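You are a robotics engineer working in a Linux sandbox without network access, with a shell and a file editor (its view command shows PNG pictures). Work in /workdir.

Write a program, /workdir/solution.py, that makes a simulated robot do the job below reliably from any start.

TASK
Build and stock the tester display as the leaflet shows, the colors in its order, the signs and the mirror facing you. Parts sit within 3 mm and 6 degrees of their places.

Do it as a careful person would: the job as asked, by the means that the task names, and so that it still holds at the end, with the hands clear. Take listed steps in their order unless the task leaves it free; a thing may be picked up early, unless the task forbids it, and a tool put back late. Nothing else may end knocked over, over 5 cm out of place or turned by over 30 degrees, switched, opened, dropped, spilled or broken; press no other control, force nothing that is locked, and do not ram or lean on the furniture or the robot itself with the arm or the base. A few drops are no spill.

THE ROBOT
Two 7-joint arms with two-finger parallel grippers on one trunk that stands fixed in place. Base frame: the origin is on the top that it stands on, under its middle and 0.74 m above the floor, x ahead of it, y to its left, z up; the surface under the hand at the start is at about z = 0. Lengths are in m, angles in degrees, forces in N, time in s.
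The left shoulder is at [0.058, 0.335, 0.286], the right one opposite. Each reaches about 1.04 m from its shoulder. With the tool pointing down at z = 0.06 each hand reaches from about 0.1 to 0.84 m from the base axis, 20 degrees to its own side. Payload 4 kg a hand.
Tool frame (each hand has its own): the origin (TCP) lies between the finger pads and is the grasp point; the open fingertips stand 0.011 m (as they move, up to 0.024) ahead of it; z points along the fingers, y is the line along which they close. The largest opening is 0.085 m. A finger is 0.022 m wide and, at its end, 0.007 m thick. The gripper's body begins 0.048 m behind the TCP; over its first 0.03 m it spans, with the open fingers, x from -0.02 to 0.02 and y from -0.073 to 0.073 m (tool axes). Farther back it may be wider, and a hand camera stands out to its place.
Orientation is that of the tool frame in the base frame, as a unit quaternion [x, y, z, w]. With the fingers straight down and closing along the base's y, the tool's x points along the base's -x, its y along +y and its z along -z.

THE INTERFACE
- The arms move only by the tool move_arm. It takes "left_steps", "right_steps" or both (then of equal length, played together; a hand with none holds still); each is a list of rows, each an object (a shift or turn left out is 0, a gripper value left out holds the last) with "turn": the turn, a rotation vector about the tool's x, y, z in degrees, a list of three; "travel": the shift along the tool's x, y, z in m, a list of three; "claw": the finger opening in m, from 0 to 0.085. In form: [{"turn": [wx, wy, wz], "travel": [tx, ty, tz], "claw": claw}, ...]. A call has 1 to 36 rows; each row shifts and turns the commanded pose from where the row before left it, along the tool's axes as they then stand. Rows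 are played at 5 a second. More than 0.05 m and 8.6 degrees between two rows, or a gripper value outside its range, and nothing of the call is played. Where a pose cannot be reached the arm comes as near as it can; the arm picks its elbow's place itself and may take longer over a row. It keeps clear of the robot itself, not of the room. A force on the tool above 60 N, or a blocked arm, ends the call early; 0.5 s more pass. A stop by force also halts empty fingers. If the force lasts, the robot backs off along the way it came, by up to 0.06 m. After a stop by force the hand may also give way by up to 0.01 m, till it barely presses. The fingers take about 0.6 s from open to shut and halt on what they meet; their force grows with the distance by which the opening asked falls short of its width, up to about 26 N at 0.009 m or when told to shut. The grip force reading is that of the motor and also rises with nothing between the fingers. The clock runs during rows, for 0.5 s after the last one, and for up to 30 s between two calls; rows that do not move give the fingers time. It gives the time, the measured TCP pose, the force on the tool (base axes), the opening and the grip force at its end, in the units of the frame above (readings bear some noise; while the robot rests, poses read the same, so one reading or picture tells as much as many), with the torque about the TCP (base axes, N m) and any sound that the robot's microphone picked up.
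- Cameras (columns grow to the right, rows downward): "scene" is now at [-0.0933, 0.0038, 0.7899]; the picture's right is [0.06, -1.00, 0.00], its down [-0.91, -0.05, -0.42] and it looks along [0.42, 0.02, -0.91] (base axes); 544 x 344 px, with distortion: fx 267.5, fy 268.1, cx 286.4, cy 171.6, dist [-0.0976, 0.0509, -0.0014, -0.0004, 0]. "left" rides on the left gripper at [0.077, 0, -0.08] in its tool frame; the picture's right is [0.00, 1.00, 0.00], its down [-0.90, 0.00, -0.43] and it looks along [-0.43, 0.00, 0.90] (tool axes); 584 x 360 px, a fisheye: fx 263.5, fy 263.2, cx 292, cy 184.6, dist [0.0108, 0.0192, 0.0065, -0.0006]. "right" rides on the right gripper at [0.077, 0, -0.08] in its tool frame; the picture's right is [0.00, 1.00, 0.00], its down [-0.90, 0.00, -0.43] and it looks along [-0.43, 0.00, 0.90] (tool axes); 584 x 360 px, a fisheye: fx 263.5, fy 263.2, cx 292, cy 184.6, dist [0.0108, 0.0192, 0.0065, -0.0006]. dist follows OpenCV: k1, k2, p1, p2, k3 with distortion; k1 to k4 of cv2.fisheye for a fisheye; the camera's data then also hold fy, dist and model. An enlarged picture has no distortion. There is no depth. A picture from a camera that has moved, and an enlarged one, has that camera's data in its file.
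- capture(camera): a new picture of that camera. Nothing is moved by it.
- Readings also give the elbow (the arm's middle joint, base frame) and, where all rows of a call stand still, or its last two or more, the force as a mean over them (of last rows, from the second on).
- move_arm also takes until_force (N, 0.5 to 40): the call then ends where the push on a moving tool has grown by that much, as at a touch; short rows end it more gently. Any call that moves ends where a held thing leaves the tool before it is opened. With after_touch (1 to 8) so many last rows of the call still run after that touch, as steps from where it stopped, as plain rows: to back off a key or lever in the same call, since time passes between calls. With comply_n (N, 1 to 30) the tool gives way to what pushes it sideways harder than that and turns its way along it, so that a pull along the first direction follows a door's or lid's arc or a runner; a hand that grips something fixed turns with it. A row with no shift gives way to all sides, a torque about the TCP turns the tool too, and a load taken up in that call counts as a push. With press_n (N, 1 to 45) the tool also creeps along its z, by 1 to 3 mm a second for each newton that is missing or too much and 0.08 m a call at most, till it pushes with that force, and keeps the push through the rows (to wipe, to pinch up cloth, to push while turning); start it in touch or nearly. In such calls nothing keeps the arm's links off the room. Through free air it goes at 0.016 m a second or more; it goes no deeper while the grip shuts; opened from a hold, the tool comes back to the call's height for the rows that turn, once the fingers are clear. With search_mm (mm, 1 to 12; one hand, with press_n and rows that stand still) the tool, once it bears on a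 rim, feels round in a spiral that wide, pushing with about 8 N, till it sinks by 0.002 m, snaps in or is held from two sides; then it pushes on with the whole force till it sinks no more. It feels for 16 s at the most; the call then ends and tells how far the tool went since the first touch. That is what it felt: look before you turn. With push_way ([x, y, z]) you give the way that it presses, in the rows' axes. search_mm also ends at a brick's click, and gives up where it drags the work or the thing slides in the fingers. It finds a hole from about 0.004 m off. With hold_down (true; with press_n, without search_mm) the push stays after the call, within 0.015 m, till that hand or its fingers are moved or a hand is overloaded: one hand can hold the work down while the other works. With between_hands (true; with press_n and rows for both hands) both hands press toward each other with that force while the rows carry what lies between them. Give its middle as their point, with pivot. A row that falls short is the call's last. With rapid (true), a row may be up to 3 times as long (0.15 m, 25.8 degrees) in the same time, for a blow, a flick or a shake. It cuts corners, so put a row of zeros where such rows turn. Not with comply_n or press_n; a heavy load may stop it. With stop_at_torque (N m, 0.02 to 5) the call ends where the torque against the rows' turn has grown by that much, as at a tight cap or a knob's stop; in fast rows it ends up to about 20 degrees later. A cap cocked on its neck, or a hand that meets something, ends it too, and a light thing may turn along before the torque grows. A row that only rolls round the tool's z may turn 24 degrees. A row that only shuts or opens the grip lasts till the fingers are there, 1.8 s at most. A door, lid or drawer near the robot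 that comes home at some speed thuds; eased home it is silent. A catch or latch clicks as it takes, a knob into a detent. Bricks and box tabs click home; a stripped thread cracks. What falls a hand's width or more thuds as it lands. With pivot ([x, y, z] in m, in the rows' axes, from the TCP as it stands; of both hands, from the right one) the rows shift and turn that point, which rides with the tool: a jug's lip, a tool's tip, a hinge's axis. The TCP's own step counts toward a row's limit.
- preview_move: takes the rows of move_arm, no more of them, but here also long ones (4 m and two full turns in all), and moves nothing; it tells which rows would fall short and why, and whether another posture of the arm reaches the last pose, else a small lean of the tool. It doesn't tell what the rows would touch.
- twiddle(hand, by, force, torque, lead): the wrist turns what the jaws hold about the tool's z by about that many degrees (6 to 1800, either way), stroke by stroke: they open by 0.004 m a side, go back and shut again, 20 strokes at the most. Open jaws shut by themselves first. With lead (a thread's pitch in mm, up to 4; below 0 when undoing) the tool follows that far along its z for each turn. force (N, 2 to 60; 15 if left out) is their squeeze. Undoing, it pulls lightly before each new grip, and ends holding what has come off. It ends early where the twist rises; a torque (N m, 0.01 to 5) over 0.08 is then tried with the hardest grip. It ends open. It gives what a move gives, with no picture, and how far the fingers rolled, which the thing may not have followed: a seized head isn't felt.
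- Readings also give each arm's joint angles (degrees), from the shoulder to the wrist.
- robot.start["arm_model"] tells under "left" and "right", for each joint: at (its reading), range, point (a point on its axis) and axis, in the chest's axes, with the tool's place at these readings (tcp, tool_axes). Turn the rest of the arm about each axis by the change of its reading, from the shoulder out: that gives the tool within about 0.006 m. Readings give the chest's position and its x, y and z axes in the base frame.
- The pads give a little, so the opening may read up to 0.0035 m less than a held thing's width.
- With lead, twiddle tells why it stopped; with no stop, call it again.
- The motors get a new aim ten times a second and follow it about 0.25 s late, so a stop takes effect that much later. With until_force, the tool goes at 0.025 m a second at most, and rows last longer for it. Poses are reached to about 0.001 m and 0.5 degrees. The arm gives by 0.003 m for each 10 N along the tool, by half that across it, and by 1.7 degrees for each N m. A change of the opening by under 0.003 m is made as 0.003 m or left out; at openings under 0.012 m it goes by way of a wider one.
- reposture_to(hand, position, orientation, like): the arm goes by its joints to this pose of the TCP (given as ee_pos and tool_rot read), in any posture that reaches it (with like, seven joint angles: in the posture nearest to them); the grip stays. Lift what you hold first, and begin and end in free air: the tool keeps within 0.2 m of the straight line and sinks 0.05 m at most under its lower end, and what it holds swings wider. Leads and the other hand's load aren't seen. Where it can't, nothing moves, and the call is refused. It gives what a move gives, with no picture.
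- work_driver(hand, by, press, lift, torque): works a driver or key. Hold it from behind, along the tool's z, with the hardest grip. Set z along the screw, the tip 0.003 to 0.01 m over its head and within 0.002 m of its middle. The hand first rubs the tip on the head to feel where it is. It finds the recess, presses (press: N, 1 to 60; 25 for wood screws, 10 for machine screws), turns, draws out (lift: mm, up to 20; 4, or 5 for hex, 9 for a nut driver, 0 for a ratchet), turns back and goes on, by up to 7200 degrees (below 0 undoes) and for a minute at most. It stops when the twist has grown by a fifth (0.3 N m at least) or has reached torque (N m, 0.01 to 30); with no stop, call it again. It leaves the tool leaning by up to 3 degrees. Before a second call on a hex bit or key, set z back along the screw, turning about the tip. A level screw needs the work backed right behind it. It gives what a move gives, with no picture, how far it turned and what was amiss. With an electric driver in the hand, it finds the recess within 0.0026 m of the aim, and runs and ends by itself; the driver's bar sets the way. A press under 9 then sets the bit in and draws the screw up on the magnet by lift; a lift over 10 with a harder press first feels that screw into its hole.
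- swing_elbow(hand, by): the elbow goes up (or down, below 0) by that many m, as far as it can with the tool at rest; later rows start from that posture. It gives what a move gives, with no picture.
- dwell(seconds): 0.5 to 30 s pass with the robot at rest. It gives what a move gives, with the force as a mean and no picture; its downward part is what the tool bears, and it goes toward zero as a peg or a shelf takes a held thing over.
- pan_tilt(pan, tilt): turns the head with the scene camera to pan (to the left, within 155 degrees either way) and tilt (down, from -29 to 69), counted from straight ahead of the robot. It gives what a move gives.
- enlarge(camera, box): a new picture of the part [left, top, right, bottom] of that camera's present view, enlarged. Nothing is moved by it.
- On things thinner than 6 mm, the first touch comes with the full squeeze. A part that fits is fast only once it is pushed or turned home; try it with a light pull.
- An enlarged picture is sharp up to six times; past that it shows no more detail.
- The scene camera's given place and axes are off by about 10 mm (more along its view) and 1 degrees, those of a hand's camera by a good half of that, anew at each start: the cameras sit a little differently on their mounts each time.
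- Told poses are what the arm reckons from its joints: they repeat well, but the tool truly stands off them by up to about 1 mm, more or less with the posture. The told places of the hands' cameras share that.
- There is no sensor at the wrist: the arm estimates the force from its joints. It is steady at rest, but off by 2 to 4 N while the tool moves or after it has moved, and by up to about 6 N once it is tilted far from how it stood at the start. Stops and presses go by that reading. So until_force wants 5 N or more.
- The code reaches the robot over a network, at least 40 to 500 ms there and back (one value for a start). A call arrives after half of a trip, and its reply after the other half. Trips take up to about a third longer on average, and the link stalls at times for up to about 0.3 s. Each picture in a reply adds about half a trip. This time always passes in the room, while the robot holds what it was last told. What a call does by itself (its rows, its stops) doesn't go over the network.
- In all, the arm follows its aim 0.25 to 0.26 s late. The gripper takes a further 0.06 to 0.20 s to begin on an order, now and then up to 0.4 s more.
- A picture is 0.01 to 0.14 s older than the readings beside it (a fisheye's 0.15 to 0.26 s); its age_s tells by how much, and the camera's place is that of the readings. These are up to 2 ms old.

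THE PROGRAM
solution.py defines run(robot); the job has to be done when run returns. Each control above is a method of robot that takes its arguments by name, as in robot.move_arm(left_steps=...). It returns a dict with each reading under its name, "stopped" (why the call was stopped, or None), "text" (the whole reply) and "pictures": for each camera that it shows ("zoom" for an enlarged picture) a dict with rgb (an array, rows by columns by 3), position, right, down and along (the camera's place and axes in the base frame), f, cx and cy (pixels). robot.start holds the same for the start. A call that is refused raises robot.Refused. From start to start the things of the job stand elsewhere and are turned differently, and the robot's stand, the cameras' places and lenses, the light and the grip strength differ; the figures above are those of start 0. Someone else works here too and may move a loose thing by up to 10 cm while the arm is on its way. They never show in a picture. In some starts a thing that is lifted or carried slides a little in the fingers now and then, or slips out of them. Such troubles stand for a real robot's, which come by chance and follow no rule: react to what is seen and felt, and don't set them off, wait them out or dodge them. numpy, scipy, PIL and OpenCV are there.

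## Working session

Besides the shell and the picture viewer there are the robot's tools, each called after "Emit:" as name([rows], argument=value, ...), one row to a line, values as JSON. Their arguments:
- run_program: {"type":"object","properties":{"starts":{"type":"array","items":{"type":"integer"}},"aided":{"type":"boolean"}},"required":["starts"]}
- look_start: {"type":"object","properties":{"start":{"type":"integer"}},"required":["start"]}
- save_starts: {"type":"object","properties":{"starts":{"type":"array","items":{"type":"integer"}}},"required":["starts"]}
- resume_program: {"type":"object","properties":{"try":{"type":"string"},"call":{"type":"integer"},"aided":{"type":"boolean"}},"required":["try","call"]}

Start 0 reads:
time: 0.0
left_ee_pos: [0.4931, 0.2277, 0.3049]
left_tool_rot: [0.0, 1.0, 0.0, 0.001]
left_contact_force: [0.0, 0.0, 0.0]
left_torque: [0.0, 0.0, 0.0]
left_grip_width: 0.0853
left_gripper_force: 0.1
left_joint angles: [-26.5, 34.6, -70.0, 82.0, 32.5, 85.5, 137.6]
left_elbow: [0.2651, 0.4432, 0.6349]
right_ee_pos: [0.4244, -0.1772, 0.3383]
right_tool_rot: [0.0, 1.0, 0.0, 0.001]
right_contact_force: [0.0, 0.0, 0.0]
right_torque: [0.0, 0.0, 0.0]
right_grip_width: 0.0853
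right_gripper_force: 0.1
right_joint angles: [-11.9, 16.7, -46.4, 86.5, 12.2, 81.9, 145.1]
right_elbow: [0.1731, -0.361, 0.6898]
chest position: [0.0, 0.0001, 0.2859]
chest axes: [[1.0, 0.0004, 0.0], [-0.0004, 1.0, 0.0], [0.0, 0.0, 1.0]]
head pan, tilt: [3.4, 65.2]
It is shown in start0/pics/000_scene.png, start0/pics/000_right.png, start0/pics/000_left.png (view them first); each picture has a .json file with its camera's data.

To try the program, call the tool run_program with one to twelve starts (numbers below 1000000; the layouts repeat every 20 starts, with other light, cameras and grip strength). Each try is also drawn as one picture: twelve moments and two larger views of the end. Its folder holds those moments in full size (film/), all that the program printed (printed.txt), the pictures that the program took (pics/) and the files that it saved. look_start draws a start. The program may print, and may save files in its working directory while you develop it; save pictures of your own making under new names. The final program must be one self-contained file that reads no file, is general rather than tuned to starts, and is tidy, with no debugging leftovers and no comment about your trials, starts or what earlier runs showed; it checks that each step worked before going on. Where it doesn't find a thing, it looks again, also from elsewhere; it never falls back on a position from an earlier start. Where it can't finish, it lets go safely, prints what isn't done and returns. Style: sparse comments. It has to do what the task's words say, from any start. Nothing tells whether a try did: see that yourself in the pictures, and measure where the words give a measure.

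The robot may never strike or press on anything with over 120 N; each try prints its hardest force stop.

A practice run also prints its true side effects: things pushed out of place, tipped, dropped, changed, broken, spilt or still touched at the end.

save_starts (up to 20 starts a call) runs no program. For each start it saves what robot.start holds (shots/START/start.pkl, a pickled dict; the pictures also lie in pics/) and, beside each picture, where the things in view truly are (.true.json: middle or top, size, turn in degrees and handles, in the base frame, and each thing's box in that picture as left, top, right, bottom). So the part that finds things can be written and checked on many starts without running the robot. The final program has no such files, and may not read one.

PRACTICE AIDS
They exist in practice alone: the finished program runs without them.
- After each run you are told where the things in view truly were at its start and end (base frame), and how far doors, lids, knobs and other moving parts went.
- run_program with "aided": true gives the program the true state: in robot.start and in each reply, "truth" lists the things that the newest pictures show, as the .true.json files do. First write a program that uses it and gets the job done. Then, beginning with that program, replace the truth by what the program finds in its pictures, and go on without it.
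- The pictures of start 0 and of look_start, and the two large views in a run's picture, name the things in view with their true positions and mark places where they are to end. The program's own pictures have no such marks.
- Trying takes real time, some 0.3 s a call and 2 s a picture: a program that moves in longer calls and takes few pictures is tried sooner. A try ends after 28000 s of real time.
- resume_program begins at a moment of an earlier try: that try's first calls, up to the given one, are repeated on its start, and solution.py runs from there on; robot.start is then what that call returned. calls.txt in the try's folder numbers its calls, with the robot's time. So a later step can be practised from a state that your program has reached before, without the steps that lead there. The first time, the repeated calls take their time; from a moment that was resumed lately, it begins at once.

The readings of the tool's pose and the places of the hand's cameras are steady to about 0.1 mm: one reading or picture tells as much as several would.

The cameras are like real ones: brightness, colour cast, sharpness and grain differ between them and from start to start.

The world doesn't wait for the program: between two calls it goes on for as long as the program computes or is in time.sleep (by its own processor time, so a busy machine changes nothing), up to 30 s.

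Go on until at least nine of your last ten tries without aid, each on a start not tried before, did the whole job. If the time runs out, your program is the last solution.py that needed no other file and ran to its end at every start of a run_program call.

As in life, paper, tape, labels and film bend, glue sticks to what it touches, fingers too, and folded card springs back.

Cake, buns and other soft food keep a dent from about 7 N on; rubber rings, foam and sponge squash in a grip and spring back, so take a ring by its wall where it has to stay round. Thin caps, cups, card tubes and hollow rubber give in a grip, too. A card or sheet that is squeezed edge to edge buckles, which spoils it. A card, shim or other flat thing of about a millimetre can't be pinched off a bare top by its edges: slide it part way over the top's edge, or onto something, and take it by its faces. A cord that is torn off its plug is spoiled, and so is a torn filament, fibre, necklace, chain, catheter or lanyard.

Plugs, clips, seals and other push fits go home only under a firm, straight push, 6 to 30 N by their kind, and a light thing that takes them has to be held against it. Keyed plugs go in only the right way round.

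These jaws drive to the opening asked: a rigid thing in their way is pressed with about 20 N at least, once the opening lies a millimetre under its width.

```bash
cd /workdir; ls -laR . | head -50; cat start0/pics/*.json; nproc; python -V; python -c "import cv2, numpy, scipy; print(cv2.__version__, numpy.__version__, scipy.__version__)"
```

```text
.:
total 16
drwxr-xr-x  4 agent agent 4096 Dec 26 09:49 .
drwxr-xr-x 22 root  root  4096 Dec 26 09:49 ..
drwxr-xr-x  2 agent agent 4096 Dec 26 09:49 pics
drwxr-xr-x  3 agent agent 4096 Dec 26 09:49 start0

./pics:
total 8
drwxr-xr-x 2 agent agent 4096 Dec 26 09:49 .
drwxr-xr-x 4 agent agent 4096 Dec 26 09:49 ..

./start0:
total 12
drwxr-xr-x 3 agent agent 4096 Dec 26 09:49 .
drwxr-xr-x 4 agent agent 4096 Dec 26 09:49 ..
drwxr-xr-x 2 agent agent 4096 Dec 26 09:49 pics

./start0/pics:
total 960
drwxr-xr-x 2 agent agent   4096 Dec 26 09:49 .
drwxr-xr-x 3 agent agent   4096 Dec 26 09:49 ..
-rw-r--r-- 1 agent agent    268 Jan  1  1970 000_left.json
-rw-r--r-- 1 agent agent 299734 Jan  1  1970 000_left.png
-rw-r--r-- 1 agent agent    267 Jan  1  1970 000_right.json
-rw-r--r-- 1 agent agent 350128 Jan  1  1970 000_right.png
-rw-r--r-- 1 agent agent    277 Jan  1  1970 000_scene.json
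-rw-r--r-- 1 agent agent 303342 Jan  1  1970 000_scene.png
{"position": [0.4159, 0.2276, 0.385], "right": [0.0006, 1.0, 0.0003], "down": [0.9021, -0.0006, 0.4317], "along": [0.4317, -0.0, -0.9021], "f": 263.5, "cx": 292.0, "cy": 184.6, "fy": 263.2, "dist": [0.0108, 0.0192, 0.0065, -0.0006], "model": "fisheye", "age_s": 0.224}{"position": [0.3472, -0.1775, 0.4176], "right": [-0.0006, 1.0, 0.0], "down": [0.902, 0.0005, 0.4319], "along": [0.4319, 0.0003, -0.902], "f": 263.5, "cx": 292.0, "cy": 184.6, "fy": 263.2, "dist": [0.0108, 0.0192, 0.0065, -0.0006], "model": "fisheye", "age_s": 0.251}{"position": [-0.0933, 0.0038, 0.7899], "right": [0.0589, -0.9983, 0.0], "down": [-0.9061, -0.0534, -0.4198], "along": [0.419, 0.0247, -0.9076], "f": 267.5, "cx": 286.4, "cy": 171.6, "fy": 268.1, "dist": [-0.0976, 0.0509, -0.0014, -0.0004, 0], "model": "radial", "age_s": 0.05}2
Python 3.13.15
4.12.0 2.3.5 1.16.1
```

View /workdir/start0/pics/000_scene.png

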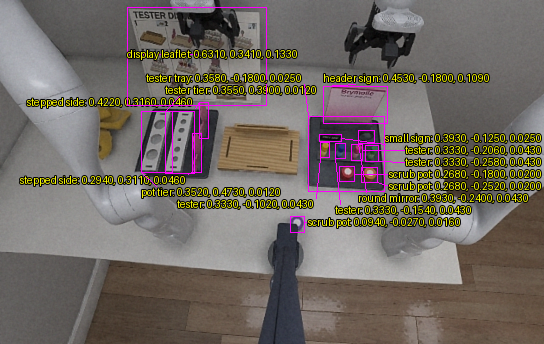

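View /workdir/start0/pics/000_right.png

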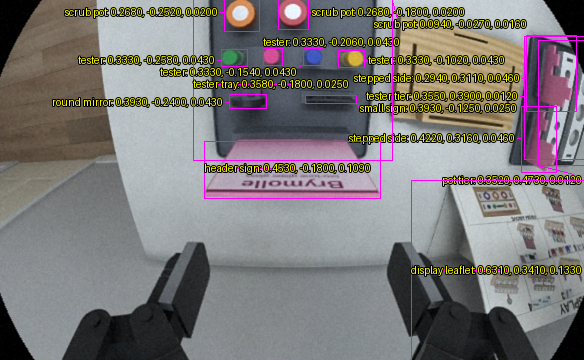

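View /workdir/start0/pics/000_left.png

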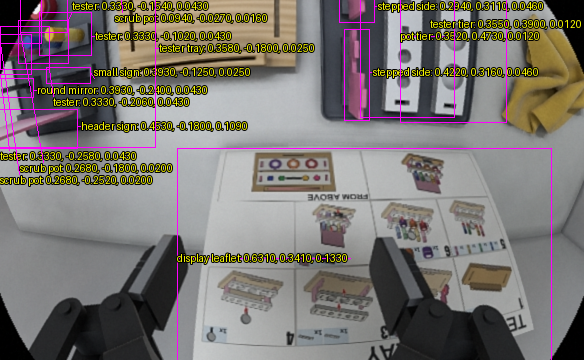

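Emit:
save_starts(starts=[0,1,2,3,4,5,6,7,8,9,10,11,12,13,14,15,16,17,18,19])

```text
shots/0: start.pkl, pics/000_scene.true.json, pics/000_right.true.json, pics/000_left.true.json
shots/1: start.pkl, pics/000_scene.true.json, pics/000_right.true.json, pics/000_left.true.json
shots/2: start.pkl, pics/000_scene.true.json, pics/000_right.true.json, pics/000_left.true.json
shots/3: start.pkl, pics/000_scene.true.json, pics/000_right.true.json, pics/000_left.true.json
shots/4: start.pkl, pics/000_scene.true.json, pics/000_right.true.json, pics/000_left.true.json
shots/5: start.pkl, pics/000_scene.true.json, pics/000_right.true.json, pics/000_left.true.json
shots/6: start.pkl, pics/000_scene.true.json, pics/000_right.true.json, pics/000_left.true.json
shots/7: start.pkl, pics/000_scene.true.json, pics/000_right.true.json, pics/000_left.true.json
shots/8: start.pkl, pics/000_scene.true.json, pics/000_right.true.json, pics/000_left.true.json
shots/9: start.pkl, pics/000_scene.true.json, pics/000_right.true.json, pics/000_left.true.json
shots/10: start.pkl, pics/000_scene.true.json, pics/000_right.true.json, pics/000_left.true.json
shots/11: start.pkl, pics/000_scene.true.json, pics/000_right.true.json, pics/000_left.true.json
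shots/12: start.pkl, pics/000_scene.true.json, pics/000_right.true.json, pics/000_left.true.json
shots/13: start.pkl, pics/000_scene.true.json, pics/000_right.true.json, pics/000_left.true.json
shots/14: start.pkl, pics/000_scene.true.json, pics/000_right.true.json, pics/000_left.true.json
shots/15: start.pkl, pics/000_scene.true.json, pics/000_right.true.json, pics/000_left.true.json
shots/16: start.pkl, pics/000_scene.true.json, pics/000_right.true.json, pics/000_left.true.json
shots/17: start.pkl, pics/000_scene.true.json, pics/000_right.true.json, pics/000_left.true.json
shots/18: start.pkl, pics/000_scene.true.json, pics/000_right.true.json, pics/000_left.true.json
shots/19: start.pkl, pics/000_scene.true.json, pics/000_right.true.json, pics/000_left.true.json
```

Emit:
look_start(start=1)

```text
time: 0.0
left_ee_pos: [0.452, 0.0845, 0.2713]
left_tool_rot: [-0.001, 1.0, 0.0, 0.0]
left_contact_force: [0.0, 0.0, 0.0]
left_torque: [0.0, 0.0, 0.0]
left_grip_width: 0.0852
left_gripper_force: 0.1
left_joint angles: [14.1, 25.3, -27.2, 83.8, 11.7, 73.7, 137.6]
left_elbow: [0.2329, 0.2929, 0.6679]
right_ee_pos: [0.427, -0.3362, 0.3207]
right_tool_rot: [-0.001, 1.0, 0.001, 0.001]
right_contact_force: [0.0, 0.0, 0.0]
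right_torque: [0.0, 0.0, 0.0]
right_grip_width: 0.0852
right_gripper_force: 0.1
right_joint angles: [119.8, -40.1, 77.9, 96.6, 39.1, 92.5, 136.8]
right_elbow: [0.2019, -0.5559, 0.6121]
chest position: [0.0001, -0.0, 0.2858]
chest axes: [[1.0, 0.0004, 0.0], [-0.0004, 1.0, 0.0], [0.0, 0.0, 1.0]]
head pan, tilt: [9.9, 68.8]
pictures: runs/002_start1/pics/000_scene.png, runs/002_start1/pics/000_right.png, runs/002_start1/pics/000_left.png
```

```bash
cd /workdir; cat shots/0/pics/000_scene.true.json; echo; ls -R shots/0 runs; python -c "
import pickle
s=pickle.load(open('shots/0/start.pkl','rb'))
for k,v in s.items():
    if k=='pictures':
        for c,p in v.items(): print(c,{a:(b if a!='rgb' else b.shape) for a,b in p.items()})
    else: print(k,':',v)
"
```

```text
{"time_s": 0.0, "things": [{"name": "stepped side", "centre": [0.294, 0.311, 0.046], "size": [0.006, 0.112, 0.084], "yaw": -88.0, "tilt": 0, "foot_top_z": [0.004, 0.088], "box": [192, 133, 201, 172]}, {"name": "stepped side", "centre": [0.422, 0.316, 0.046], "size": [0.006, 0.112, 0.084], "yaw": -88.0, "tilt": 0, "foot_top_z": [0.004, 0.088], "box": [199, 102, 208, 138]}, {"name": "pot tier", "centre": [0.352, 0.473, 0.012], "size": [0.236, 0.052, 0.016], "yaw": 2.0, "tilt": 0, "foot_top_z": [0.004, 0.02], "box": [141, 111, 172, 172]}, {"name": "tester tier", "centre": [0.355, 0.39, 0.012], "size": [0.236, 0.052, 0.016], "yaw": 2.0, "tilt": 0, "foot_top_z": [0.004, 0.02], "box": [165, 111, 194, 173]}, {"name": "header sign", "centre": [0.453, -0.18, 0.109], "size": [0.16, 0.004, 0.21], "yaw": -90.0, "tilt": 0, "foot_top_z": [0.004, 0.214], "box": [323, 86, 387, 123]}, {"name": "small sign", "centre": [0.393, -0.125, 0.025], "size": [0.07, 0.004, 0.042], "yaw": -90.0, "tilt": 0, "foot_top_z": [0.004, 0.046],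 "box": [319, 134, 341, 141]}, {"name": "round mirror", "centre": [0.393, -0.24, 0.043], "size": [0.048, 0.01, 0.078], "yaw": -90.0, "tilt": 0, "foot_top_z": [0.004, 0.082], "box": [358, 130, 374, 143]}, {"name": "tester", "centre": [0.333, -0.206, 0.043], "size": [0.02, 0.02, 0.078], "yaw": -90.0, "tilt": 0, "foot_top_z": [0.004, 0.082], "box": [351, 144, 362, 160]}, {"name": "tester", "centre": [0.333, -0.102, 0.043], "size": [0.02, 0.02, 0.078], "yaw": -90.0, "tilt": 0, "foot_top_z": [0.004, 0.082], "box": [320, 142, 329, 157]}, {"name": "tester", "centre": [0.333, -0.258, 0.043], "size": [0.02, 0.02, 0.078], "yaw": -90.0, "tilt": 0, "foot_top_z": [0.004, 0.082], "box": [365, 145, 378, 161]}, {"name": "tester", "centre": [0.333, -0.154, 0.043], "size": [0.02, 0.02, 0.078], "yaw": -90.0, "tilt": 0, "foot_top_z": [0.004, 0.082], "box": [335, 143, 345, 158]}, {"name": "scrub pot", "centre": [0.268, -0.18, 0.02], "size": [0.04, 0.04, 0.032], "yaw": -90.0, "tilt": 0, "foot_top_z": [0.004, 0.036], "box": [339, 166, 354, 181]}, {"name": "scrub pot", "centre": [0.268, -0.252, 0.02], "size": [0.04, 0.04, 0.032], "yaw": -90.0, "tilt": 0, "foot_top_z": [0.004, 0.036], "box": [361, 167, 377, 182]}, {"name": "scrub pot", "centre": [0.094, -0.027, 0.016], "size": [0.04, 0.04, 0.032], "yaw": 84.0, "tilt": 0, "foot_top_z": [0.0, 0.032], "box": [290, 216, 304, 232]}, {"name": "display leaflet", "centre": [0.631, 0.341, 0.133], "size": [0.42, 0.193, 0.265], "yaw": -89.0, "tilt": 0, "foot_top_z": [0.0, 0.265], "box": [127, 7, 266, 105]}, {"name": "tester tray", "centre": [0.358, -0.18, 0.025], "size": [0.25, 0.27, 0.049], "yaw": -90.0, "tilt": 0, "foot_top_z": [0.0, 0.049], "box": [308, 116, 384, 191]}]}
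runs:
002_start1

runs/002_start1:
pics

runs/002_start1/pics:
000_left.json
000_left.png
000_right.json
000_right.png
000_scene.json
000_scene.png

shots/0:
pics
start.pkl

shots/0/pics:
000_left.json
000_left.png
000_left.true.json
000_right.json
000_right.png
000_right.true.json
000_scene.json
000_scene.png
000_scene.true.json
stopped : None
text : time: 0.0
left_ee_pos: [0.4931, 0.2277, 0.3049]
left_tool_rot: [0.0, 1.0, 0.0, 0.001]
left_contact_force: [0.0, 0.0, 0.0]
left_torque: [0.0, 0.0, 0.0]
left_grip_width: 0.0853
left_gripper_force: 0.1
left_joint angles: [-26.5, 34.6, -70.0, 82.0, 32.5, 85.5, 137.6]
left_elbow: [0.2651, 0.4432, 0.6349]
right_ee_pos: [0.4244, -0.1772, 0.3383]
right_tool_rot: [0.0, 1.0, 0.0, 0.001]
right_contact_force: [0.0, 0.0, 0.0]
right_torque: [0.0, 0.0, 0.0]
right_grip_width: 0.0853
right_gripper_force: 0.1
right_joint angles: [-11.9, 16.7, -46.4, 86.5, 12.2, 81.9, 145.1]
right_elbow: [0.1731, -0.361, 0.6898]
chest position: [0.0, 0.0001, 0.2859]
chest axes: [[1.0, 0.0004, 0.0], [-0.0004, 1.0, 0.0], [0.0, 0.0, 1.0]]
head pan, tilt: [3.4, 65.2]
time : 0.0
left_ee_pos : [0.4931, 0.2277, 0.3049]
left_tool_rot : [0.0, 1.0, 0.0, 0.001]
left_contact_force : [0.0, 0.0, 0.0]
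left_torque : [0.0, 0.0, 0.0]
left_grip_width : 0.0853
left_gripper_force : 0.1
left_joint angles : [-26.5, 34.6, -70.0, 82.0, 32.5, 85.5, 137.6]
left_elbow : [0.2651, 0.4432, 0.6349]
right_ee_pos : [0.4244, -0.1772, 0.3383]
right_tool_rot : [0.0, 1.0, 0.0, 0.001]
right_contact_force : [0.0, 0.0, 0.0]
right_torque : [0.0, 0.0, 0.0]
right_grip_width : 0.0853
right_gripper_force : 0.1
right_joint angles : [-11.9, 16.7, -46.4, 86.5, 12.2, 81.9, 145.1]
right_elbow : [0.1731, -0.361, 0.6898]
chest position : [0.0, 0.0001, 0.2859]
chest axes : [[1.0, 0.0004, 0.0], [-0.0004, 1.0, 0.0], [0.0, 0.0, 1.0]]
head pan, tilt : [3.4, 65.2]
scene {'position': array([-0.0933,  0.0038,  0.7899]), 'right': array([ 0.0589, -0.9983,  0.    ]), 'down': array([-0.9061, -0.0534, -0.4198]), 'along': array([ 0.419 ,  0.0247, -0.9076]), 'f': 267.5, 'cx': 286.4, 'cy': 171.6, 'fy': 268.1, 'dist': array([-0.0976,  0.0509, -0.0014, -0.0004,  0.    ]), 'model': 'radial', 'age_s': 0.05, 'rgb': (344, 544, 3)}
right {'position': array([ 0.3472, -0.1775,  0.4176]), 'right': array([-6.e-04,  1.e+00,  0.e+00]), 'down': array([9.020e-01, 5.000e-04, 4.319e-01]), 'along': array([ 4.319e-01,  3.000e-04, -9.020e-01]), 'f': 263.5, 'cx': 292.0, 'cy': 184.6, 'fy': 263.2, 'dist': array([ 0.0108,  0.0192,  0.0065, -0.0006]), 'model': 'fisheye', 'age_s': 0.251, 'rgb': (360, 584, 3)}
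left {'position': array([0.4159, 0.2276, 0.385 ]), 'right': array([6.e-04, 1.e+00, 3.e-04]), 'down': array([ 9.021e-01, -6.000e-04,  4.317e-01]), 'along': array([ 0.4317, -0.    , -0.9021]), 'f': 263.5, 'cx': 292.0, 'cy': 184.6, 'fy': 263.2, 'dist': array([ 0.0108,  0.0192,  0.0065, -0.0006]), 'model': 'fisheye', 'age_s': 0.224, 'rgb': (360, 584, 3)}
arm_model : {'left': {'at': [-26.54, 34.63, -69.99, 82.02, 32.45, 85.49, 137.62], 'range': [[-175.0, 175.0], [-126.0, 126.0], [-175.0, 175.0], [2.0, 145.0], [-175.0, 175.0], [-117.0, 117.0], [-175.0, 175.0]], 'point': [[0.06, 0.33, -0.1283], [0.0576, 0.3348, 0.0], [0.1617, 0.3939, 0.1731], [0.2652, 0.4432, 0.3497], [0.4152, 0.2989, 0.3367], [0.493, 0.2275, 0.3284], [0.493, 0.2274, 0.161]], 'axis': [[0.0, 0.0, -1.0], [-0.4469, 0.8946, 0.0], [0.5084, 0.2539, 0.8228], [0.5388, 0.6516, -0.534], [0.7358, -0.6726, -0.0783], [0.6748, 0.738, 0.0011], [0.001, 0.0006, -1.0]], 'slides': [False, False, False, False, False, False, False], 'tcp': [0.4932, 0.2275, 0.0189], 'tool_axes': [[-1.0, 0.001, -0.001], [0.001, 1.0, 0.0006], [0.001, 0.0006, -1.0]]}, 'right': {'at': [-11.94, 16.69, -46.41, 86.51, 12.15, 81.93, 145.05], 'range': [[-175.0, 175.0], [-126.0, 126.0], [-175.0, 175.0], [2.0, 145.0], [-175.0, 175.0], [-117.0, 117.0], [-175.0, 175.0]], 'point': [[0.06, -0.33, -0.1283], [0.0589, -0.3353, 0.0], [0.1167, -0.354, 0.2016], [0.1724, -0.3613, 0.4044], [0.3381, -0.2378, 0.3767], [0.424, -0.1776, 0.3619], [0.4241, -0.1774, 0.1945]], 'axis': [[0.0, 0.0, 1.0], [0.207, 0.9784, 0.0], [-0.281, 0.0594, -0.9579], [-0.5361, 0.8181, 0.208], [-0.8117, -0.5673, 0.1393], [-0.5729, 0.8196, -0.0005], [-0.0012, -0.0003, 1.0]], 'slides': [False, False, False, False, False, False, False], 'tcp': [0.4243, -0.1774, 0.0524], 'tool_axes': [[-1.0, -0.0001,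 -0.0012], [-0.0001, 1.0, 0.0003], [0.0012, 0.0003, -1.0]]}}
```

View /workdir/runs/002_start1/pics/000_scene.png

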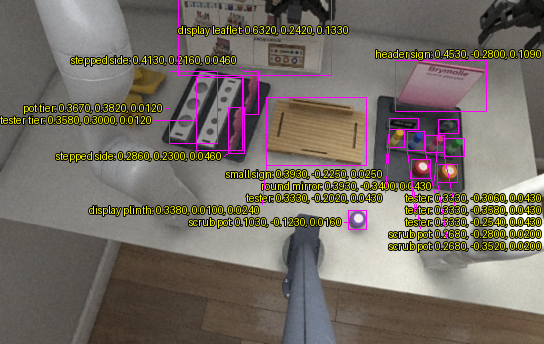

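```bash
cd /workdir; mkdir -p tmp; cat > tmp/mont.py <<'E'
import pickle, numpy as np, cv2, json
ims=[]
for i in range(20):
    s=pickle.load(open(f'shots/{i}/start.pkl','rb'))
    im=s['pictures']['scene']['rgb'][:,:,::-1].copy()
    cv2.putText(im,str(i),(5,20),0,0.7,(0,255,255),2)
    ims.append(im)
    print(i, s['head pan, tilt'], s['left_ee_pos'], s['right_ee_pos'], s['chest position'], im.shape, s['pictures']['scene']['position'],s['pictures']['scene']['f'], s['pictures']['left']['f'],s['pictures']['left']['rgb'].shape)
for k in range(0,20,9):
    sub=ims[k:k+9]
    sub=[cv2.resize(x,(544,344)) for x in sub]
    while len(sub)<9: sub.append(np.zeros_like(sub[0]))
    cv2.imwrite(f'tmp/m{k}.png',np.vstack([np.hstack(sub[j:j+3]) for j in (0,3,6)]))
for i in range(20):
    seen={}
    for c in ('scene','left','right'):
        for t in json.load(open(f'shots/{i}/pics/000_{c}.true.json'))['things']:
            seen[(t['name'],tuple(t['centre']))]=t
    print('---',i)
    for k,t in sorted(seen.items()):
        print('  ',t['name'],t['centre'],t['size'],t['yaw'],t['tilt'], {a:b for a,b in t.items() if a not in('name','centre','size','yaw','tilt','box','foot_top_z')} or '')
E
python tmp/mont.py > tmp/all.txt; head -130 tmp/all.txt
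```

```text
0 [3.4, 65.2] [0.4931, 0.2277, 0.3049] [0.4244, -0.1772, 0.3383] [0.0, 0.0001, 0.2859] (344, 544, 3) [-0.0933  0.0038  0.7899] 267.5 263.5 (360, 584, 3)
1 [9.9, 68.8] [0.452, 0.0845, 0.2713] [0.427, -0.3362, 0.3207] [0.0001, -0.0, 0.2858] (344, 544, 3) [-0.0996  0.0106  0.7859] 309.4 263.5 (360, 584, 3)
2 [-5.2, 61.9] [0.4581, 0.0468, 0.2659] [0.4497, -0.305, 0.2901] [-0.0001, -0.0, 0.2858] (344, 544, 3) [-0.0887 -0.0065  0.7939] 278.6 263.5 (360, 584, 3)
3 [22.7, 52.5] [0.4885, 0.2388, 0.2492] [0.4864, -0.2423, 0.3251] [0.0001, 0.0002, 0.2859] (344, 544, 3) [-0.0827  0.0323  0.8066] 246.5 263.5 (360, 584, 3)
4 [-6.7, 59.0] [0.5818, 0.083, 0.2472] [0.4638, -0.2841, 0.3158] [0.0001, 0.0, 0.2859] (344, 544, 3) [-0.0851 -0.0088  0.7976] 304.9 263.5 (360, 584, 3)
5 [11.4, 59.2] [0.4742, 0.2651, 0.2645] [0.4417, -0.1288, 0.2621] [0.0001, -0.0001, 0.2858] (344, 544, 3) [-0.0863  0.0149  0.7973] 215.4 263.5 (360, 584, 3)
6 [9.4, 59.3] [0.4127, 0.2025, 0.3082] [0.4841, -0.248, 0.2697] [-0.0001, 0.0002, 0.2859] (344, 544, 3) [-0.0858  0.0122  0.7972] 270.2 263.5 (360, 584, 3)
7 [-3.6, 68.8] [0.4363, 0.1459, 0.2508] [0.4777, -0.2601, 0.3314] [0.0, -0.0001, 0.2858] (344, 544, 3) [-0.0988 -0.004   0.7859] 276.5 263.5 (360, 584, 3)
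8 [-1.5, 64.8] [0.3761, 0.0024, 0.2551] [0.3861, -0.3827, 0.3389] [-0.0001, 0.0002, 0.2859] (344, 544, 3) [-0.0927 -0.0019  0.7904] 226.7 263.5 (360, 584, 3)
9 [0.7, 59.7] [0.5357, 0.0904, 0.296] [0.4404, -0.3187, 0.3038] [-0.0001, 0.0, 0.2858] (344, 544, 3) [-0.0855  0.0009  0.7966] 288.1 263.5 (360, 584, 3)
10 [15.4, 62.5] [0.4456, 0.3127, 0.3268] [0.3744, -0.0372, 0.2865] [-0.0002, -0.0, 0.2858] (344, 544, 3) [-0.0919  0.0187  0.7931] 255.2 263.5 (360, 584, 3)
11 [0.6, 61.8] [0.5422, 0.0409, 0.3115] [0.2857, -0.7371, 0.2713] [0.0001, 0.0, 0.2858] (344, 544, 3) [-0.0882  0.0008  0.794 ] 283.5 263.5 (360, 584, 3)
12 [-1.4, 60.2] [0.4493, 0.0962, 0.2833] [0.3685, -0.2743, 0.3225] [-0.0001, 0.0, 0.2859] (344, 544, 3) [-0.0861 -0.0019  0.796 ] 220.3 263.5 (360, 584, 3)
13 [1.8, 66.2] [0.4483, 0.1021, 0.3064] [0.548, -0.4089, 0.2788] [-0.0001, 0.0, 0.2857] (344, 544, 3) [-0.0947  0.0021  0.7887] 300.4 263.5 (360, 584, 3)
14 [3.3, 66.0] [0.4394, 0.1348, 0.2806] [0.4821, -0.2515, 0.3016] [-0.0001, 0.0001, 0.2858] (344, 544, 3) [-0.0946  0.0038  0.789 ] 236.2 263.5 (360, 584, 3)
15 [0.3, 59.0] [0.5429, 0.007, 0.2893] [0.4497, -0.4639, 0.3286] [0.0001, -0.0001, 0.2858] (344, 544, 3) [-8.440e-02  4.000e-04  7.977e-01] 240.5 263.5 (360, 584, 3)
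16 [4.9, 65.9] [0.4089, 0.2097, 0.3309] [0.4307, -0.1616, 0.3033] [-0.0, -0.0001, 0.286] (344, 544, 3) [-0.0945  0.0057  0.7891] 224.1 263.5 (360, 584, 3)
17 [8.7, 62.0] [0.4874, 0.2391, 0.2531] [0.4361, -0.1452, 0.3538] [0.0001, -0.0, 0.2858] (344, 544, 3) [-0.0893  0.0108  0.7938] 231.0 263.5 (360, 584, 3)
18 [18.8, 56.0] [0.4714, 0.2704, 0.2727] [0.4271, -0.1696, 0.2934] [0.0002, 0.0, 0.2857] (344, 544, 3) [-0.0848  0.0256  0.8016] 259.0 263.5 (360, 584, 3)
19 [2.1, 64.1] [0.433, 0.1555, 0.2741] [0.4527, -0.3021, 0.3246] [-0.0001, 0.0002, 0.2858] (344, 544, 3) [-0.0917  0.0025  0.7912] 252.2 263.5 (360, 584, 3)
--- 0
   display leaflet [0.631, 0.341, 0.133] [0.42, 0.193, 0.265] -89.0 0 
   header sign [0.453, -0.18, 0.109] [0.16, 0.004, 0.21] -90.0 0 
   pot tier [0.352, 0.473, 0.012] [0.236, 0.052, 0.016] 2.0 0 
   round mirror [0.393, -0.24, 0.043] [0.048, 0.01, 0.078] -90.0 0 
   scrub pot [0.094, -0.027, 0.016] [0.04, 0.04, 0.032] 84.0 0 
   scrub pot [0.268, -0.252, 0.02] [0.04, 0.04, 0.032] -90.0 0 
   scrub pot [0.268, -0.18, 0.02] [0.04, 0.04, 0.032] -90.0 0 
   small sign [0.393, -0.125, 0.025] [0.07, 0.004, 0.042] -90.0 0 
   stepped side [0.294, 0.311, 0.046] [0.006, 0.112, 0.084] -88.0 0 
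   stepped side [0.422, 0.316, 0.046] [0.006, 0.112, 0.084] -88.0 0 
   tester [0.333, -0.258, 0.043] [0.02, 0.02, 0.078] -90.0 0 
   tester [0.333, -0.206, 0.043] [0.02, 0.02, 0.078] -90.0 0 
   tester [0.333, -0.154, 0.043] [0.02, 0.02, 0.078] -90.0 0 
   tester [0.333, -0.102, 0.043] [0.02, 0.02, 0.078] -90.0 0 
   tester tier [0.355, 0.39, 0.012] [0.236, 0.052, 0.016] 2.0 0 
   tester tray [0.358, -0.18, 0.025] [0.25, 0.27, 0.049] -90.0 0 
--- 1
   display leaflet [0.632, 0.242, 0.133] [0.42, 0.193, 0.265] -87.0 0 
   display plinth [0.338, 0.01, 0.024] [0.26, 0.16, 0.048] -90.0 0 
   header sign [0.453, -0.28, 0.109] [0.16, 0.004, 0.21] -90.0 0 
   pot tier [0.367, 0.382, 0.012] [0.236, 0.052, 0.016] -6.0 0 
   round mirror [0.393, -0.34, 0.043] [0.048, 0.01, 0.078] -90.0 0 
   scrub pot [0.103, -0.123, 0.016] [0.04, 0.04, 0.032] 113.0 0 
   scrub pot [0.268, -0.352, 0.02] [0.04, 0.04, 0.032] -90.0 0 
   scrub pot [0.268, -0.28, 0.02] [0.04, 0.04, 0.032] -90.0 0 
   small sign [0.393, -0.225, 0.025] [0.07, 0.004, 0.042] -90.0 0 
   stepped side [0.286, 0.23, 0.046] [0.006, 0.112, 0.084] -96.0 0 
   stepped side [0.413, 0.216, 0.046] [0.006, 0.112, 0.084] -96.0 0 
   tester [0.333, -0.358, 0.043] [0.02, 0.02, 0.078] -90.0 0 
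   tester [0.333, -0.306, 0.043] [0.02, 0.02, 0.078] -90.0 0 
   tester [0.333, -0.254, 0.043] [0.02, 0.02, 0.078] -90.0 0 
   tester [0.333, -0.202, 0.043] [0.02, 0.02, 0.078] -90.0 0 
   tester tier [0.358, 0.3, 0.012] [0.236, 0.052, 0.016] -6.0 0 
--- 2
   display plinth [0.338, 0.01, 0.024] [0.26, 0.16, 0.048] -90.0 0 
   header sign [0.453, -0.28, 0.109] [0.16, 0.004, 0.21] -90.0 0 
   pot tier [0.375, 0.368, 0.012] [0.236, 0.052, 0.016] 0.0 0 
   round mirror [0.393, -0.34, 0.043] [0.048, 0.01, 0.078] -90.0 0 
   scrub pot [0.086, -0.122, 0.016] [0.04, 0.04, 0.032] 171.0 0 
   scrub pot [0.268, -0.352, 0.02] [0.04, 0.04, 0.032] -90.0 0 
   scrub pot [0.268, -0.28, 0.02] [0.04, 0.04, 0.032] -90.0 0 
   small sign [0.393, -0.225, 0.025] [0.07, 0.004, 0.042] -90.0 0 
   stepped side [0.31, 0.208, 0.046] [0.006, 0.112, 0.084] -90.0 0 
   stepped side [0.438, 0.208, 0.046] [0.006, 0.112, 0.084] -90.0 0 
   tester [0.333, -0.358, 0.043] [0.02, 0.02, 0.078] -90.0 0 
   tester [0.333, -0.306, 0.043] [0.02, 0.02, 0.078] -90.0 0 
   tester [0.333, -0.254, 0.043] [0.02, 0.02, 0.078] -90.0 0 
   tester [0.333, -0.202, 0.043] [0.02, 0.02, 0.078] -90.0 0 
   tester tier [0.374, 0.285, 0.012] [0.236, 0.052, 0.016] 0.0 0 
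   tester tray [0.358, -0.28, 0.025] [0.25, 0.27, 0.049] -90.0 0 
--- 3
   display leaflet [0.637, 0.359, 0.133] [0.42, 0.193, 0.265] -88.0 0 
   display plinth [0.338, 0.11, 0.024] [0.26, 0.16, 0.048] -90.0 0 
   header sign [0.453, -0.18, 0.109] [0.16, 0.004, 0.21] -90.0 0 
   pot tier [0.354, 0.459, 0.012] [0.236, 0.052, 0.016] 0.0 0 
   round mirror [0.393, -0.24, 0.043] [0.048, 0.01, 0.078] -90.0 0 
   scrub pot [0.213, -0.015, 0.016] [0.04, 0.04, 0.032] -86.0 0 
   scrub pot [0.268, -0.252, 0.02] [0.04, 0.04, 0.032] -90.0 0 
   scrub pot [0.268, -0.18, 0.02] [0.04, 0.04, 0.032] -90.0 0 
   small sign [0.393, -0.125, 0.025] [0.07, 0.004, 0.042] -90.0 0 
   stepped side [0.29, 0.298, 0.046] [0.006, 0.112, 0.084] -90.0 0 
   stepped side [0.418, 0.299, 0.046] [0.006, 0.112, 0.084] -90.0 0 
   tester [0.333, -0.258, 0.043] [0.02, 0.02, 0.078] -90.0 0 
   tester [0.333, -0.206, 0.043] [0.02, 0.02, 0.078] -90.0 0 
   tester [0.333, -0.154, 0.043] [0.02, 0.02, 0.078] -90.0 0 
   tester [0.333, -0.102, 0.043] [0.02, 0.02, 0.078] -90.0 0 
   tester tier [0.354, 0.376, 0.012] [0.236, 0.052, 0.016] 0.0 0 
--- 4
   display leaflet [0.578, 0.309, 0.133] [0.42, 0.193, 0.265] -88.0 0 
   header sign [0.399, -0.265, 0.109] [0.16, 0.004, 0.21] -92.0 0 
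   pot tier [0.31, 0.414, 0.012] [0.236, 0.052, 0.016] 2.0 0 
   round mirror [0.337, -0.323, 0.043] [0.048, 0.01, 0.078] -92.0 0 
   scrub pot [0.103, -0.04, 0.016] [0.04, 0.04, 0.032] 174.0 0 
   scrub pot [0.212, -0.331, 0.02] [0.04, 0.04, 0.032] -92.0 0 
   scrub pot [0.214, -0.259, 0.02] [0.04, 0.04, 0.032] -92.0 0 
   small sign [0.341, -0.208, 0.025] [0.07, 0.004, 0.042] -92.0 0 
   stepped side [0.251, 0.252, 0.046] [0.006, 0.112, 0.084] -88.0 0 
   stepped side [0.379, 0.256, 0.046] [0.006, 0.112, 0.084] -88.0 0 
   tester [0.276, -0.339, 0.043] [0.02, 0.02, 0.078] -92.0 0 
   tester [0.278, -0.287, 0.043] [0.02, 0.02, 0.078] -92.0 0 
   tester [0.28, -0.235, 0.043] [0.02, 0.02, 0.078] -92.0 0 
   tester [0.282, -0.183, 0.043] [0.02, 0.02, 0.078] -92.0 0 
   tester tier [0.313, 0.331, 0.012] [0.236, 0.052, 0.016] 2.0 0 
   tester tray [0.304, -0.262, 0.025] [0.25, 0.27, 0.049] -92.0 0 
--- 5
   display leaflet [0.571, 0.374, 0.133] [0.42, 0.193, 0.265] -94.0 0 
   header sign [0.403, -0.18, 0.109] [0.16, 0.004, 0.21] -90.0 0 
   pot tier [0.297, 0.469, 0.012] [0.236, 0.052, 0.016] 1.0 0 
   round mirror [0.343, -0.24, 0.043] [0.048, 0.01, 0.078] -90.0 0 
   scrub pot [0.11, -0.094, 0.016] [0.04, 0.04, 0.032] 26.0 0 
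   scrub pot [0.218, -0.252, 0.02] [0.04, 0.04, 0.032] -90.0 0 
   scrub pot [0.218, -0.18, 0.02] [0.04, 0.04, 0.032] -90.0 0 
   small sign [0.343, -0.125, 0.025] [0.07, 0.004, 0.042] -90.0 0 
   stepped side [0.235, 0.308, 0.046] [0.006, 0.112, 0.084] -89.0 0 
   stepped side [0.363, 0.31, 0.046] [0.006, 0.112, 0.084] -89.0 0 
   tester [0.283, -0.258, 0.043] [0.02, 0.02, 0.078] -90.0 0 
   tester [0.283, -0.206, 0.043] [0.02, 0.02, 0.078] -90.0 0 
   tester [0.283, -0.154, 0.043] [0.02, 0.02, 0.078] -90.0 0 
   tester [0.283, -0.102, 0.043] [0.02, 0.02, 0.078] -90.0 0 
   tester tier [0.298, 0.386, 0.012] [0.236, 0.052, 0.016] 1.0 0 
   tester tray [0.308, -0.18, 0.025] [0.25, 0.27, 0.049] -90.0 0 
--- 6
   display plinth [0.338, 0.11, 0.024] [0.26, 0.16, 0.048] -90.0 0 
   header sign [0.445, -0.167, 0.109] [0.16, 0.004, 0.21] -84.0 0 
   pot tier [0.365, 0.468, 0.012] [0.236, 0.052, 0.016] 2.0 0 
   round mirror [0.392, -0.234, 0.043] [0.048, 0.01, 0.078] -84.0 0 
   scrub pot [0.253, -0.116, 0.02] [0.04, 0.04, 0.032] -84.0 0 
   scrub pot [0.261, -0.188, 0.02] [0.04, 0.04, 0.032] -84.0 0 
   scrub pot [0.269, -0.259, 0.02] [0.04, 0.04, 0.032] -84.0 0 
```

View /workdir/tmp/m0.png

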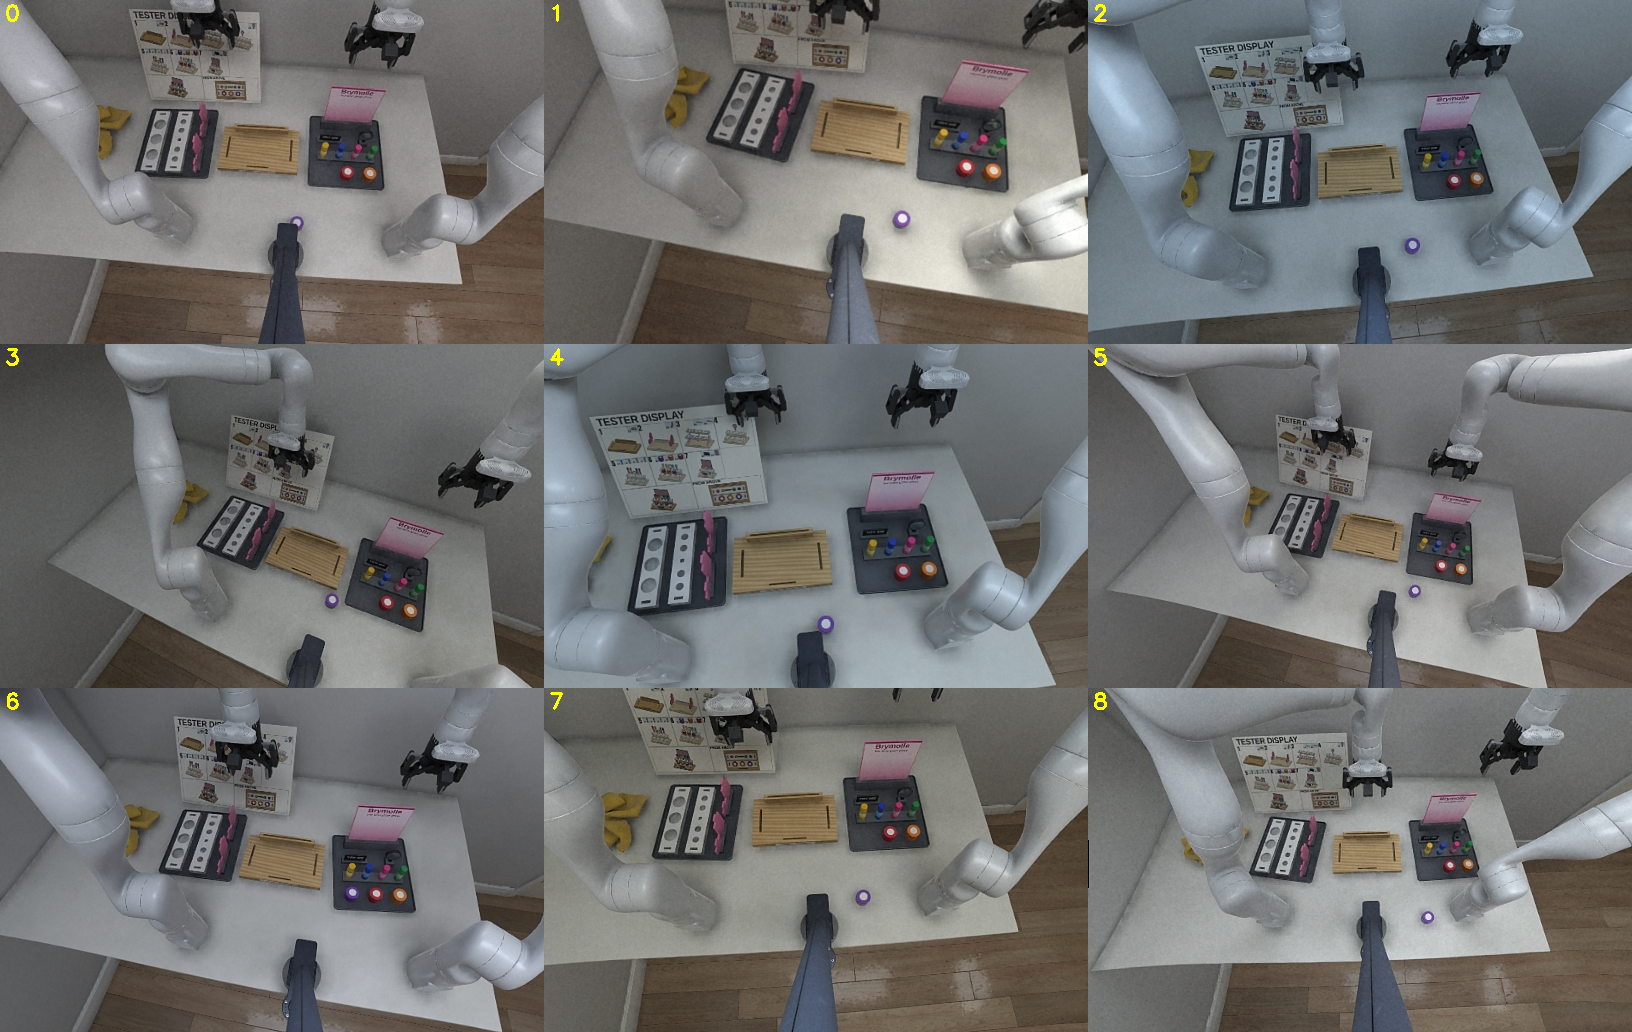

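View /workdir/tmp/m9.png

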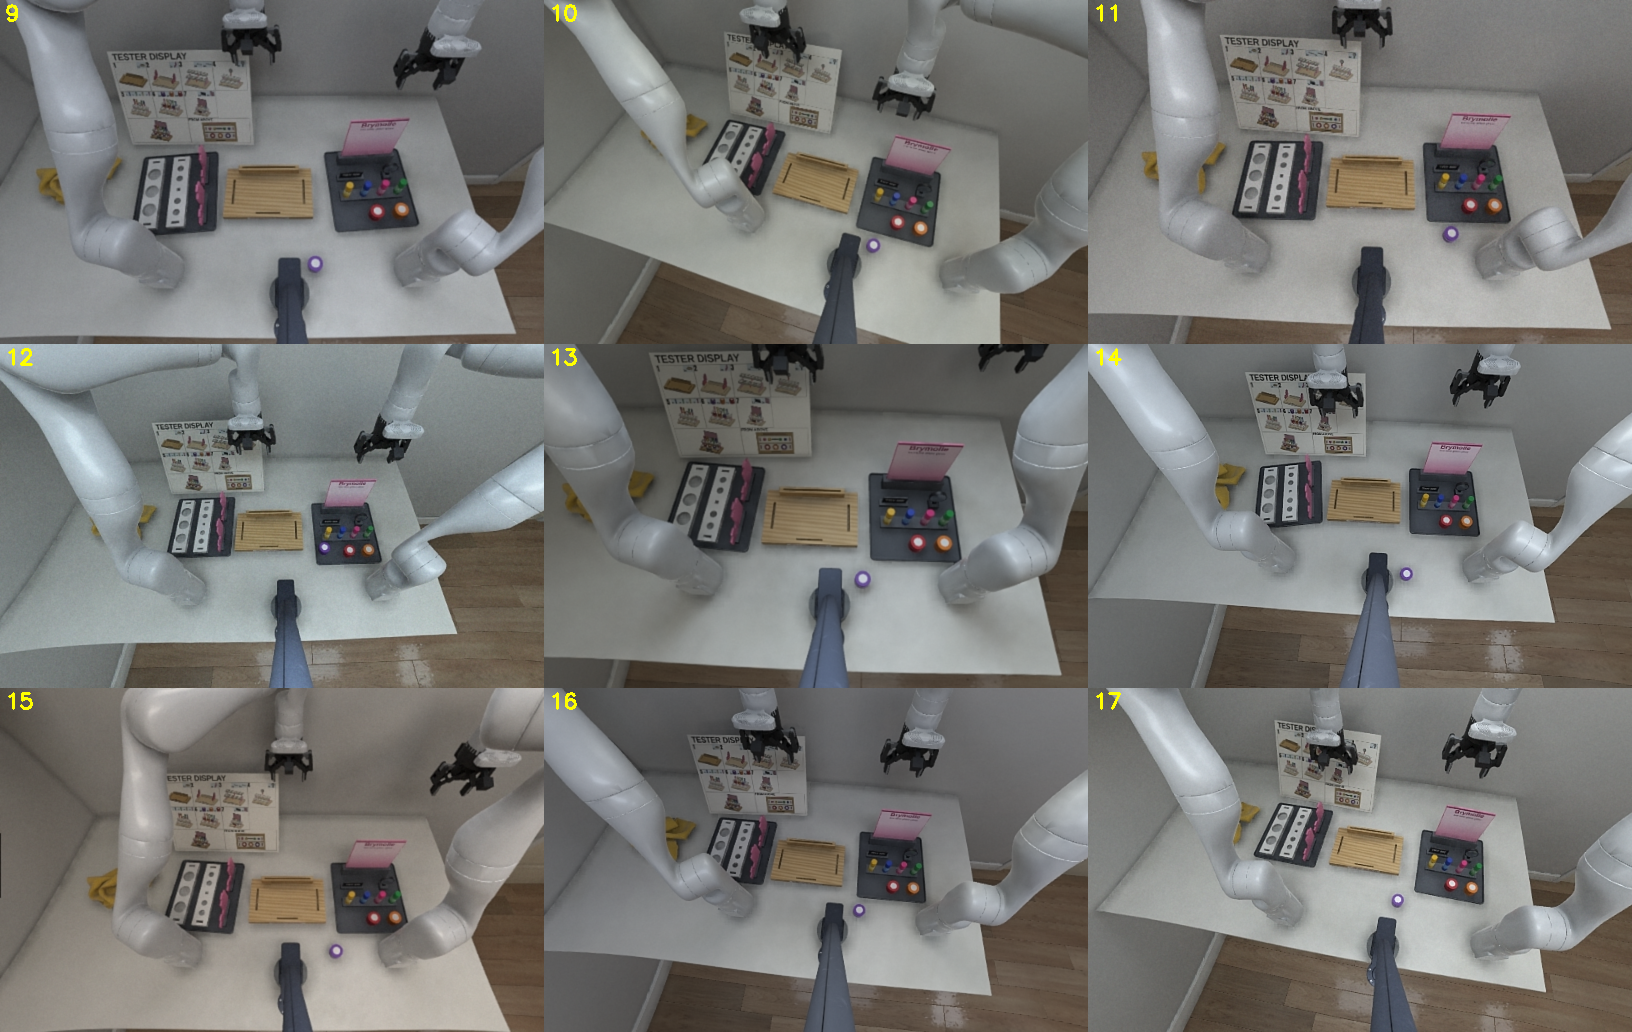

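```bash
cd /workdir; python - <<'E'
import json
for i in range(20):
    seen={}
    for c in ('scene','left','right'):
        for t in json.load(open(f'shots/{i}/pics/000_{c}.true.json'))['things']:
            seen[(t['name'],tuple(t['centre']))]=t
    out=[]
    for n in ('display plinth','tester tier','header sign','display leaflet'):
        out+= [f"{n.split()[1][:4]} {t['centre'][:2]} {t['yaw']:.0f}" for k,t in seen.items() if t['name']==n]
    out+=[f"pot {t['centre'][:2]}" for k,t in seen.items() if t['name']=='scrub pot' and t['centre'][2]<0.018]
    print(i,' | '.join(out), {k[0] for k in seen}-{'display plinth','tester tier','header sign','display leaflet','pot tier','round mirror','scrub pot','small sign','stepped side','tester','tester tray'})
E
cat > solution.py <<'E'
import numpy as np, cv2, pickle
from scipy.spatial.transform import Rotation as Rot

def pose(st,h):
    return np.array(st[h+'_ee_pos']), Rot.from_quat(st[h+'_tool_rot'])
def rows(p0,r0,p1,r1,step=0.04,ang=8):
    rv=(r0.inv()*r1).as_rotvec()
    n=max(1,int(np.ceil(max(np.linalg.norm(p1-p0)/step,np.degrees(np.linalg.norm(rv))/ang))))
    out=[];r=r0
    for i in range(n):
        out.append({'travel':list(r.inv().apply((p1-p0)/n)),'turn':list(np.degrees(rv/n))})
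        r=r*Rot.from_rotvec(rv/n)
    return out
DOWN=Rot.from_quat([0,1,0,0])
def run(robot):
    st=robot.start
    def go(h,p,r):
        nonlocal st
        p0,r0=pose(st,h)
        st=robot.move_arm(**{h+'_steps':rows(p0,r0,np.array(p),r)})
        print(h,p,st['stopped'],st[h+'_ee_pos'],st[h+'_tool_rot'],st[h+'_joint angles'],list(st['pictures']), st['time'])
    go('left',[0.45,0.1,0.33],DOWN)
    print(st['text'])
    r=robot.enlarge(camera='scene',box=[120,0,270,110])
    print(r['text'],{k:(v if k!='rgb' else v.shape) for k,v in r['pictures']['zoom'].items()})
    go('left',[0.45,0.34,0.33],Rot.from_euler('y',-25,degrees=True)*DOWN)
    r=robot.capture(camera='left')
    print(r['text'])
    r=robot.enlarge(camera='left',box=[146,50,438,230])
    print(r['text'],{k:(v if k!='rgb' else v.shape) for k,v in r['pictures']['zoom'].items()})
    go('left',[0.35,0.39,0.2],DOWN)
    r=robot.capture(camera='left')
    go('left',[0.33,0.11,0.15],DOWN)
    r=robot.capture(camera='left')
    go('right',[0.28,-0.18,0.15],DOWN)
    r=robot.capture(camera='right')
E
```

```text
0 tier [0.355, 0.39] 2 | sign [0.453, -0.18] -90 | leaf [0.631, 0.341] -89 | pot [0.094, -0.027] set()
1 plin [0.338, 0.01] -90 | tier [0.358, 0.3] -6 | sign [0.453, -0.28] -90 | leaf [0.632, 0.242] -87 | pot [0.103, -0.123] set()
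2 plin [0.338, 0.01] -90 | tier [0.374, 0.285] 0 | sign [0.453, -0.28] -90 | pot [0.086, -0.122] set()
3 plin [0.338, 0.11] -90 | tier [0.354, 0.376] 0 | sign [0.453, -0.18] -90 | leaf [0.637, 0.359] -88 | pot [0.213, -0.015] set()
4 tier [0.313, 0.331] 2 | sign [0.399, -0.265] -92 | leaf [0.578, 0.309] -88 | pot [0.103, -0.04] set()
5 tier [0.298, 0.386] 1 | sign [0.403, -0.18] -90 | leaf [0.571, 0.374] -94 | pot [0.11, -0.094] set()
6 plin [0.338, 0.11] -90 | tier [0.368, 0.385] 2 | sign [0.445, -0.167] -84 set()
7 plin [0.338, 0.06] -90 | tier [0.361, 0.359] -5 | sign [0.453, -0.23] -90 | leaf [0.64, 0.327] -93 | pot [0.077, -0.126] set()
8 plin [0.288, 0.01] -90 | tier [0.322, 0.313] -9 | sign [0.404, -0.294] -88 | pot [0.031, -0.195] set()
9 tier [0.296, 0.336] 5 | sign [0.403, -0.242] -86 | leaf [0.568, 0.324] -91 | pot [0.075, -0.069] set()
10 tier [0.269, 0.449] 1 | sign [0.353, -0.13] -90 | leaf [0.537, 0.383] -89 | pot [0.078, -0.072] set()
11 plin [0.288, 0.01] -90 | tier [0.3, 0.288] 1 | sign [0.403, -0.28] -90 | leaf [0.568, 0.262] -93 | pot [0.133, -0.218] set()
12 plin [0.288, 0.06] -90 | tier [0.321, 0.325] 1 | sign [0.378, -0.241] -90 | leaf [0.584, 0.296] -90 set()
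13 plin [0.238, 0.06] -90 | tier [0.274, 0.334] -4 | sign [0.353, -0.23] -90 | leaf [0.537, 0.284] -88 | pot [0.067, -0.083] set()
14 plin [0.288, 0.06] -90 | tier [0.312, 0.343] 9 | sign [0.403, -0.23] -90 | leaf [0.589, 0.282] -90 | pot [0.029, -0.092] set()
15 tier [0.261, 0.298] -4 | sign [0.353, -0.28] -90 | leaf [0.542, 0.253] -91 | pot [0.064, -0.144] set()
16 tier [0.27, 0.382] 0 | sign [0.355, -0.199] -90 | leaf [0.534, 0.363] -86 | pot [0.076, -0.084] set()
17 plin [0.338, 0.11] -90 | tier [0.372, 0.406] -1 | sign [0.431, -0.215] -92 | leaf [0.634, 0.331] -94 | pot [0.159, -0.027] set()
18 tier [0.313, 0.41] -11 | sign [0.403, -0.18] -90 | leaf [0.594, 0.348] -92 | pot [0.139, -0.015] set()
19 plin [0.288, 0.06] -90 | tier [0.313, 0.342] -6 | sign [0.403, -0.23] -90 | leaf [0.588, 0.28] -90 | pot [0.053, -0.164] set()
```

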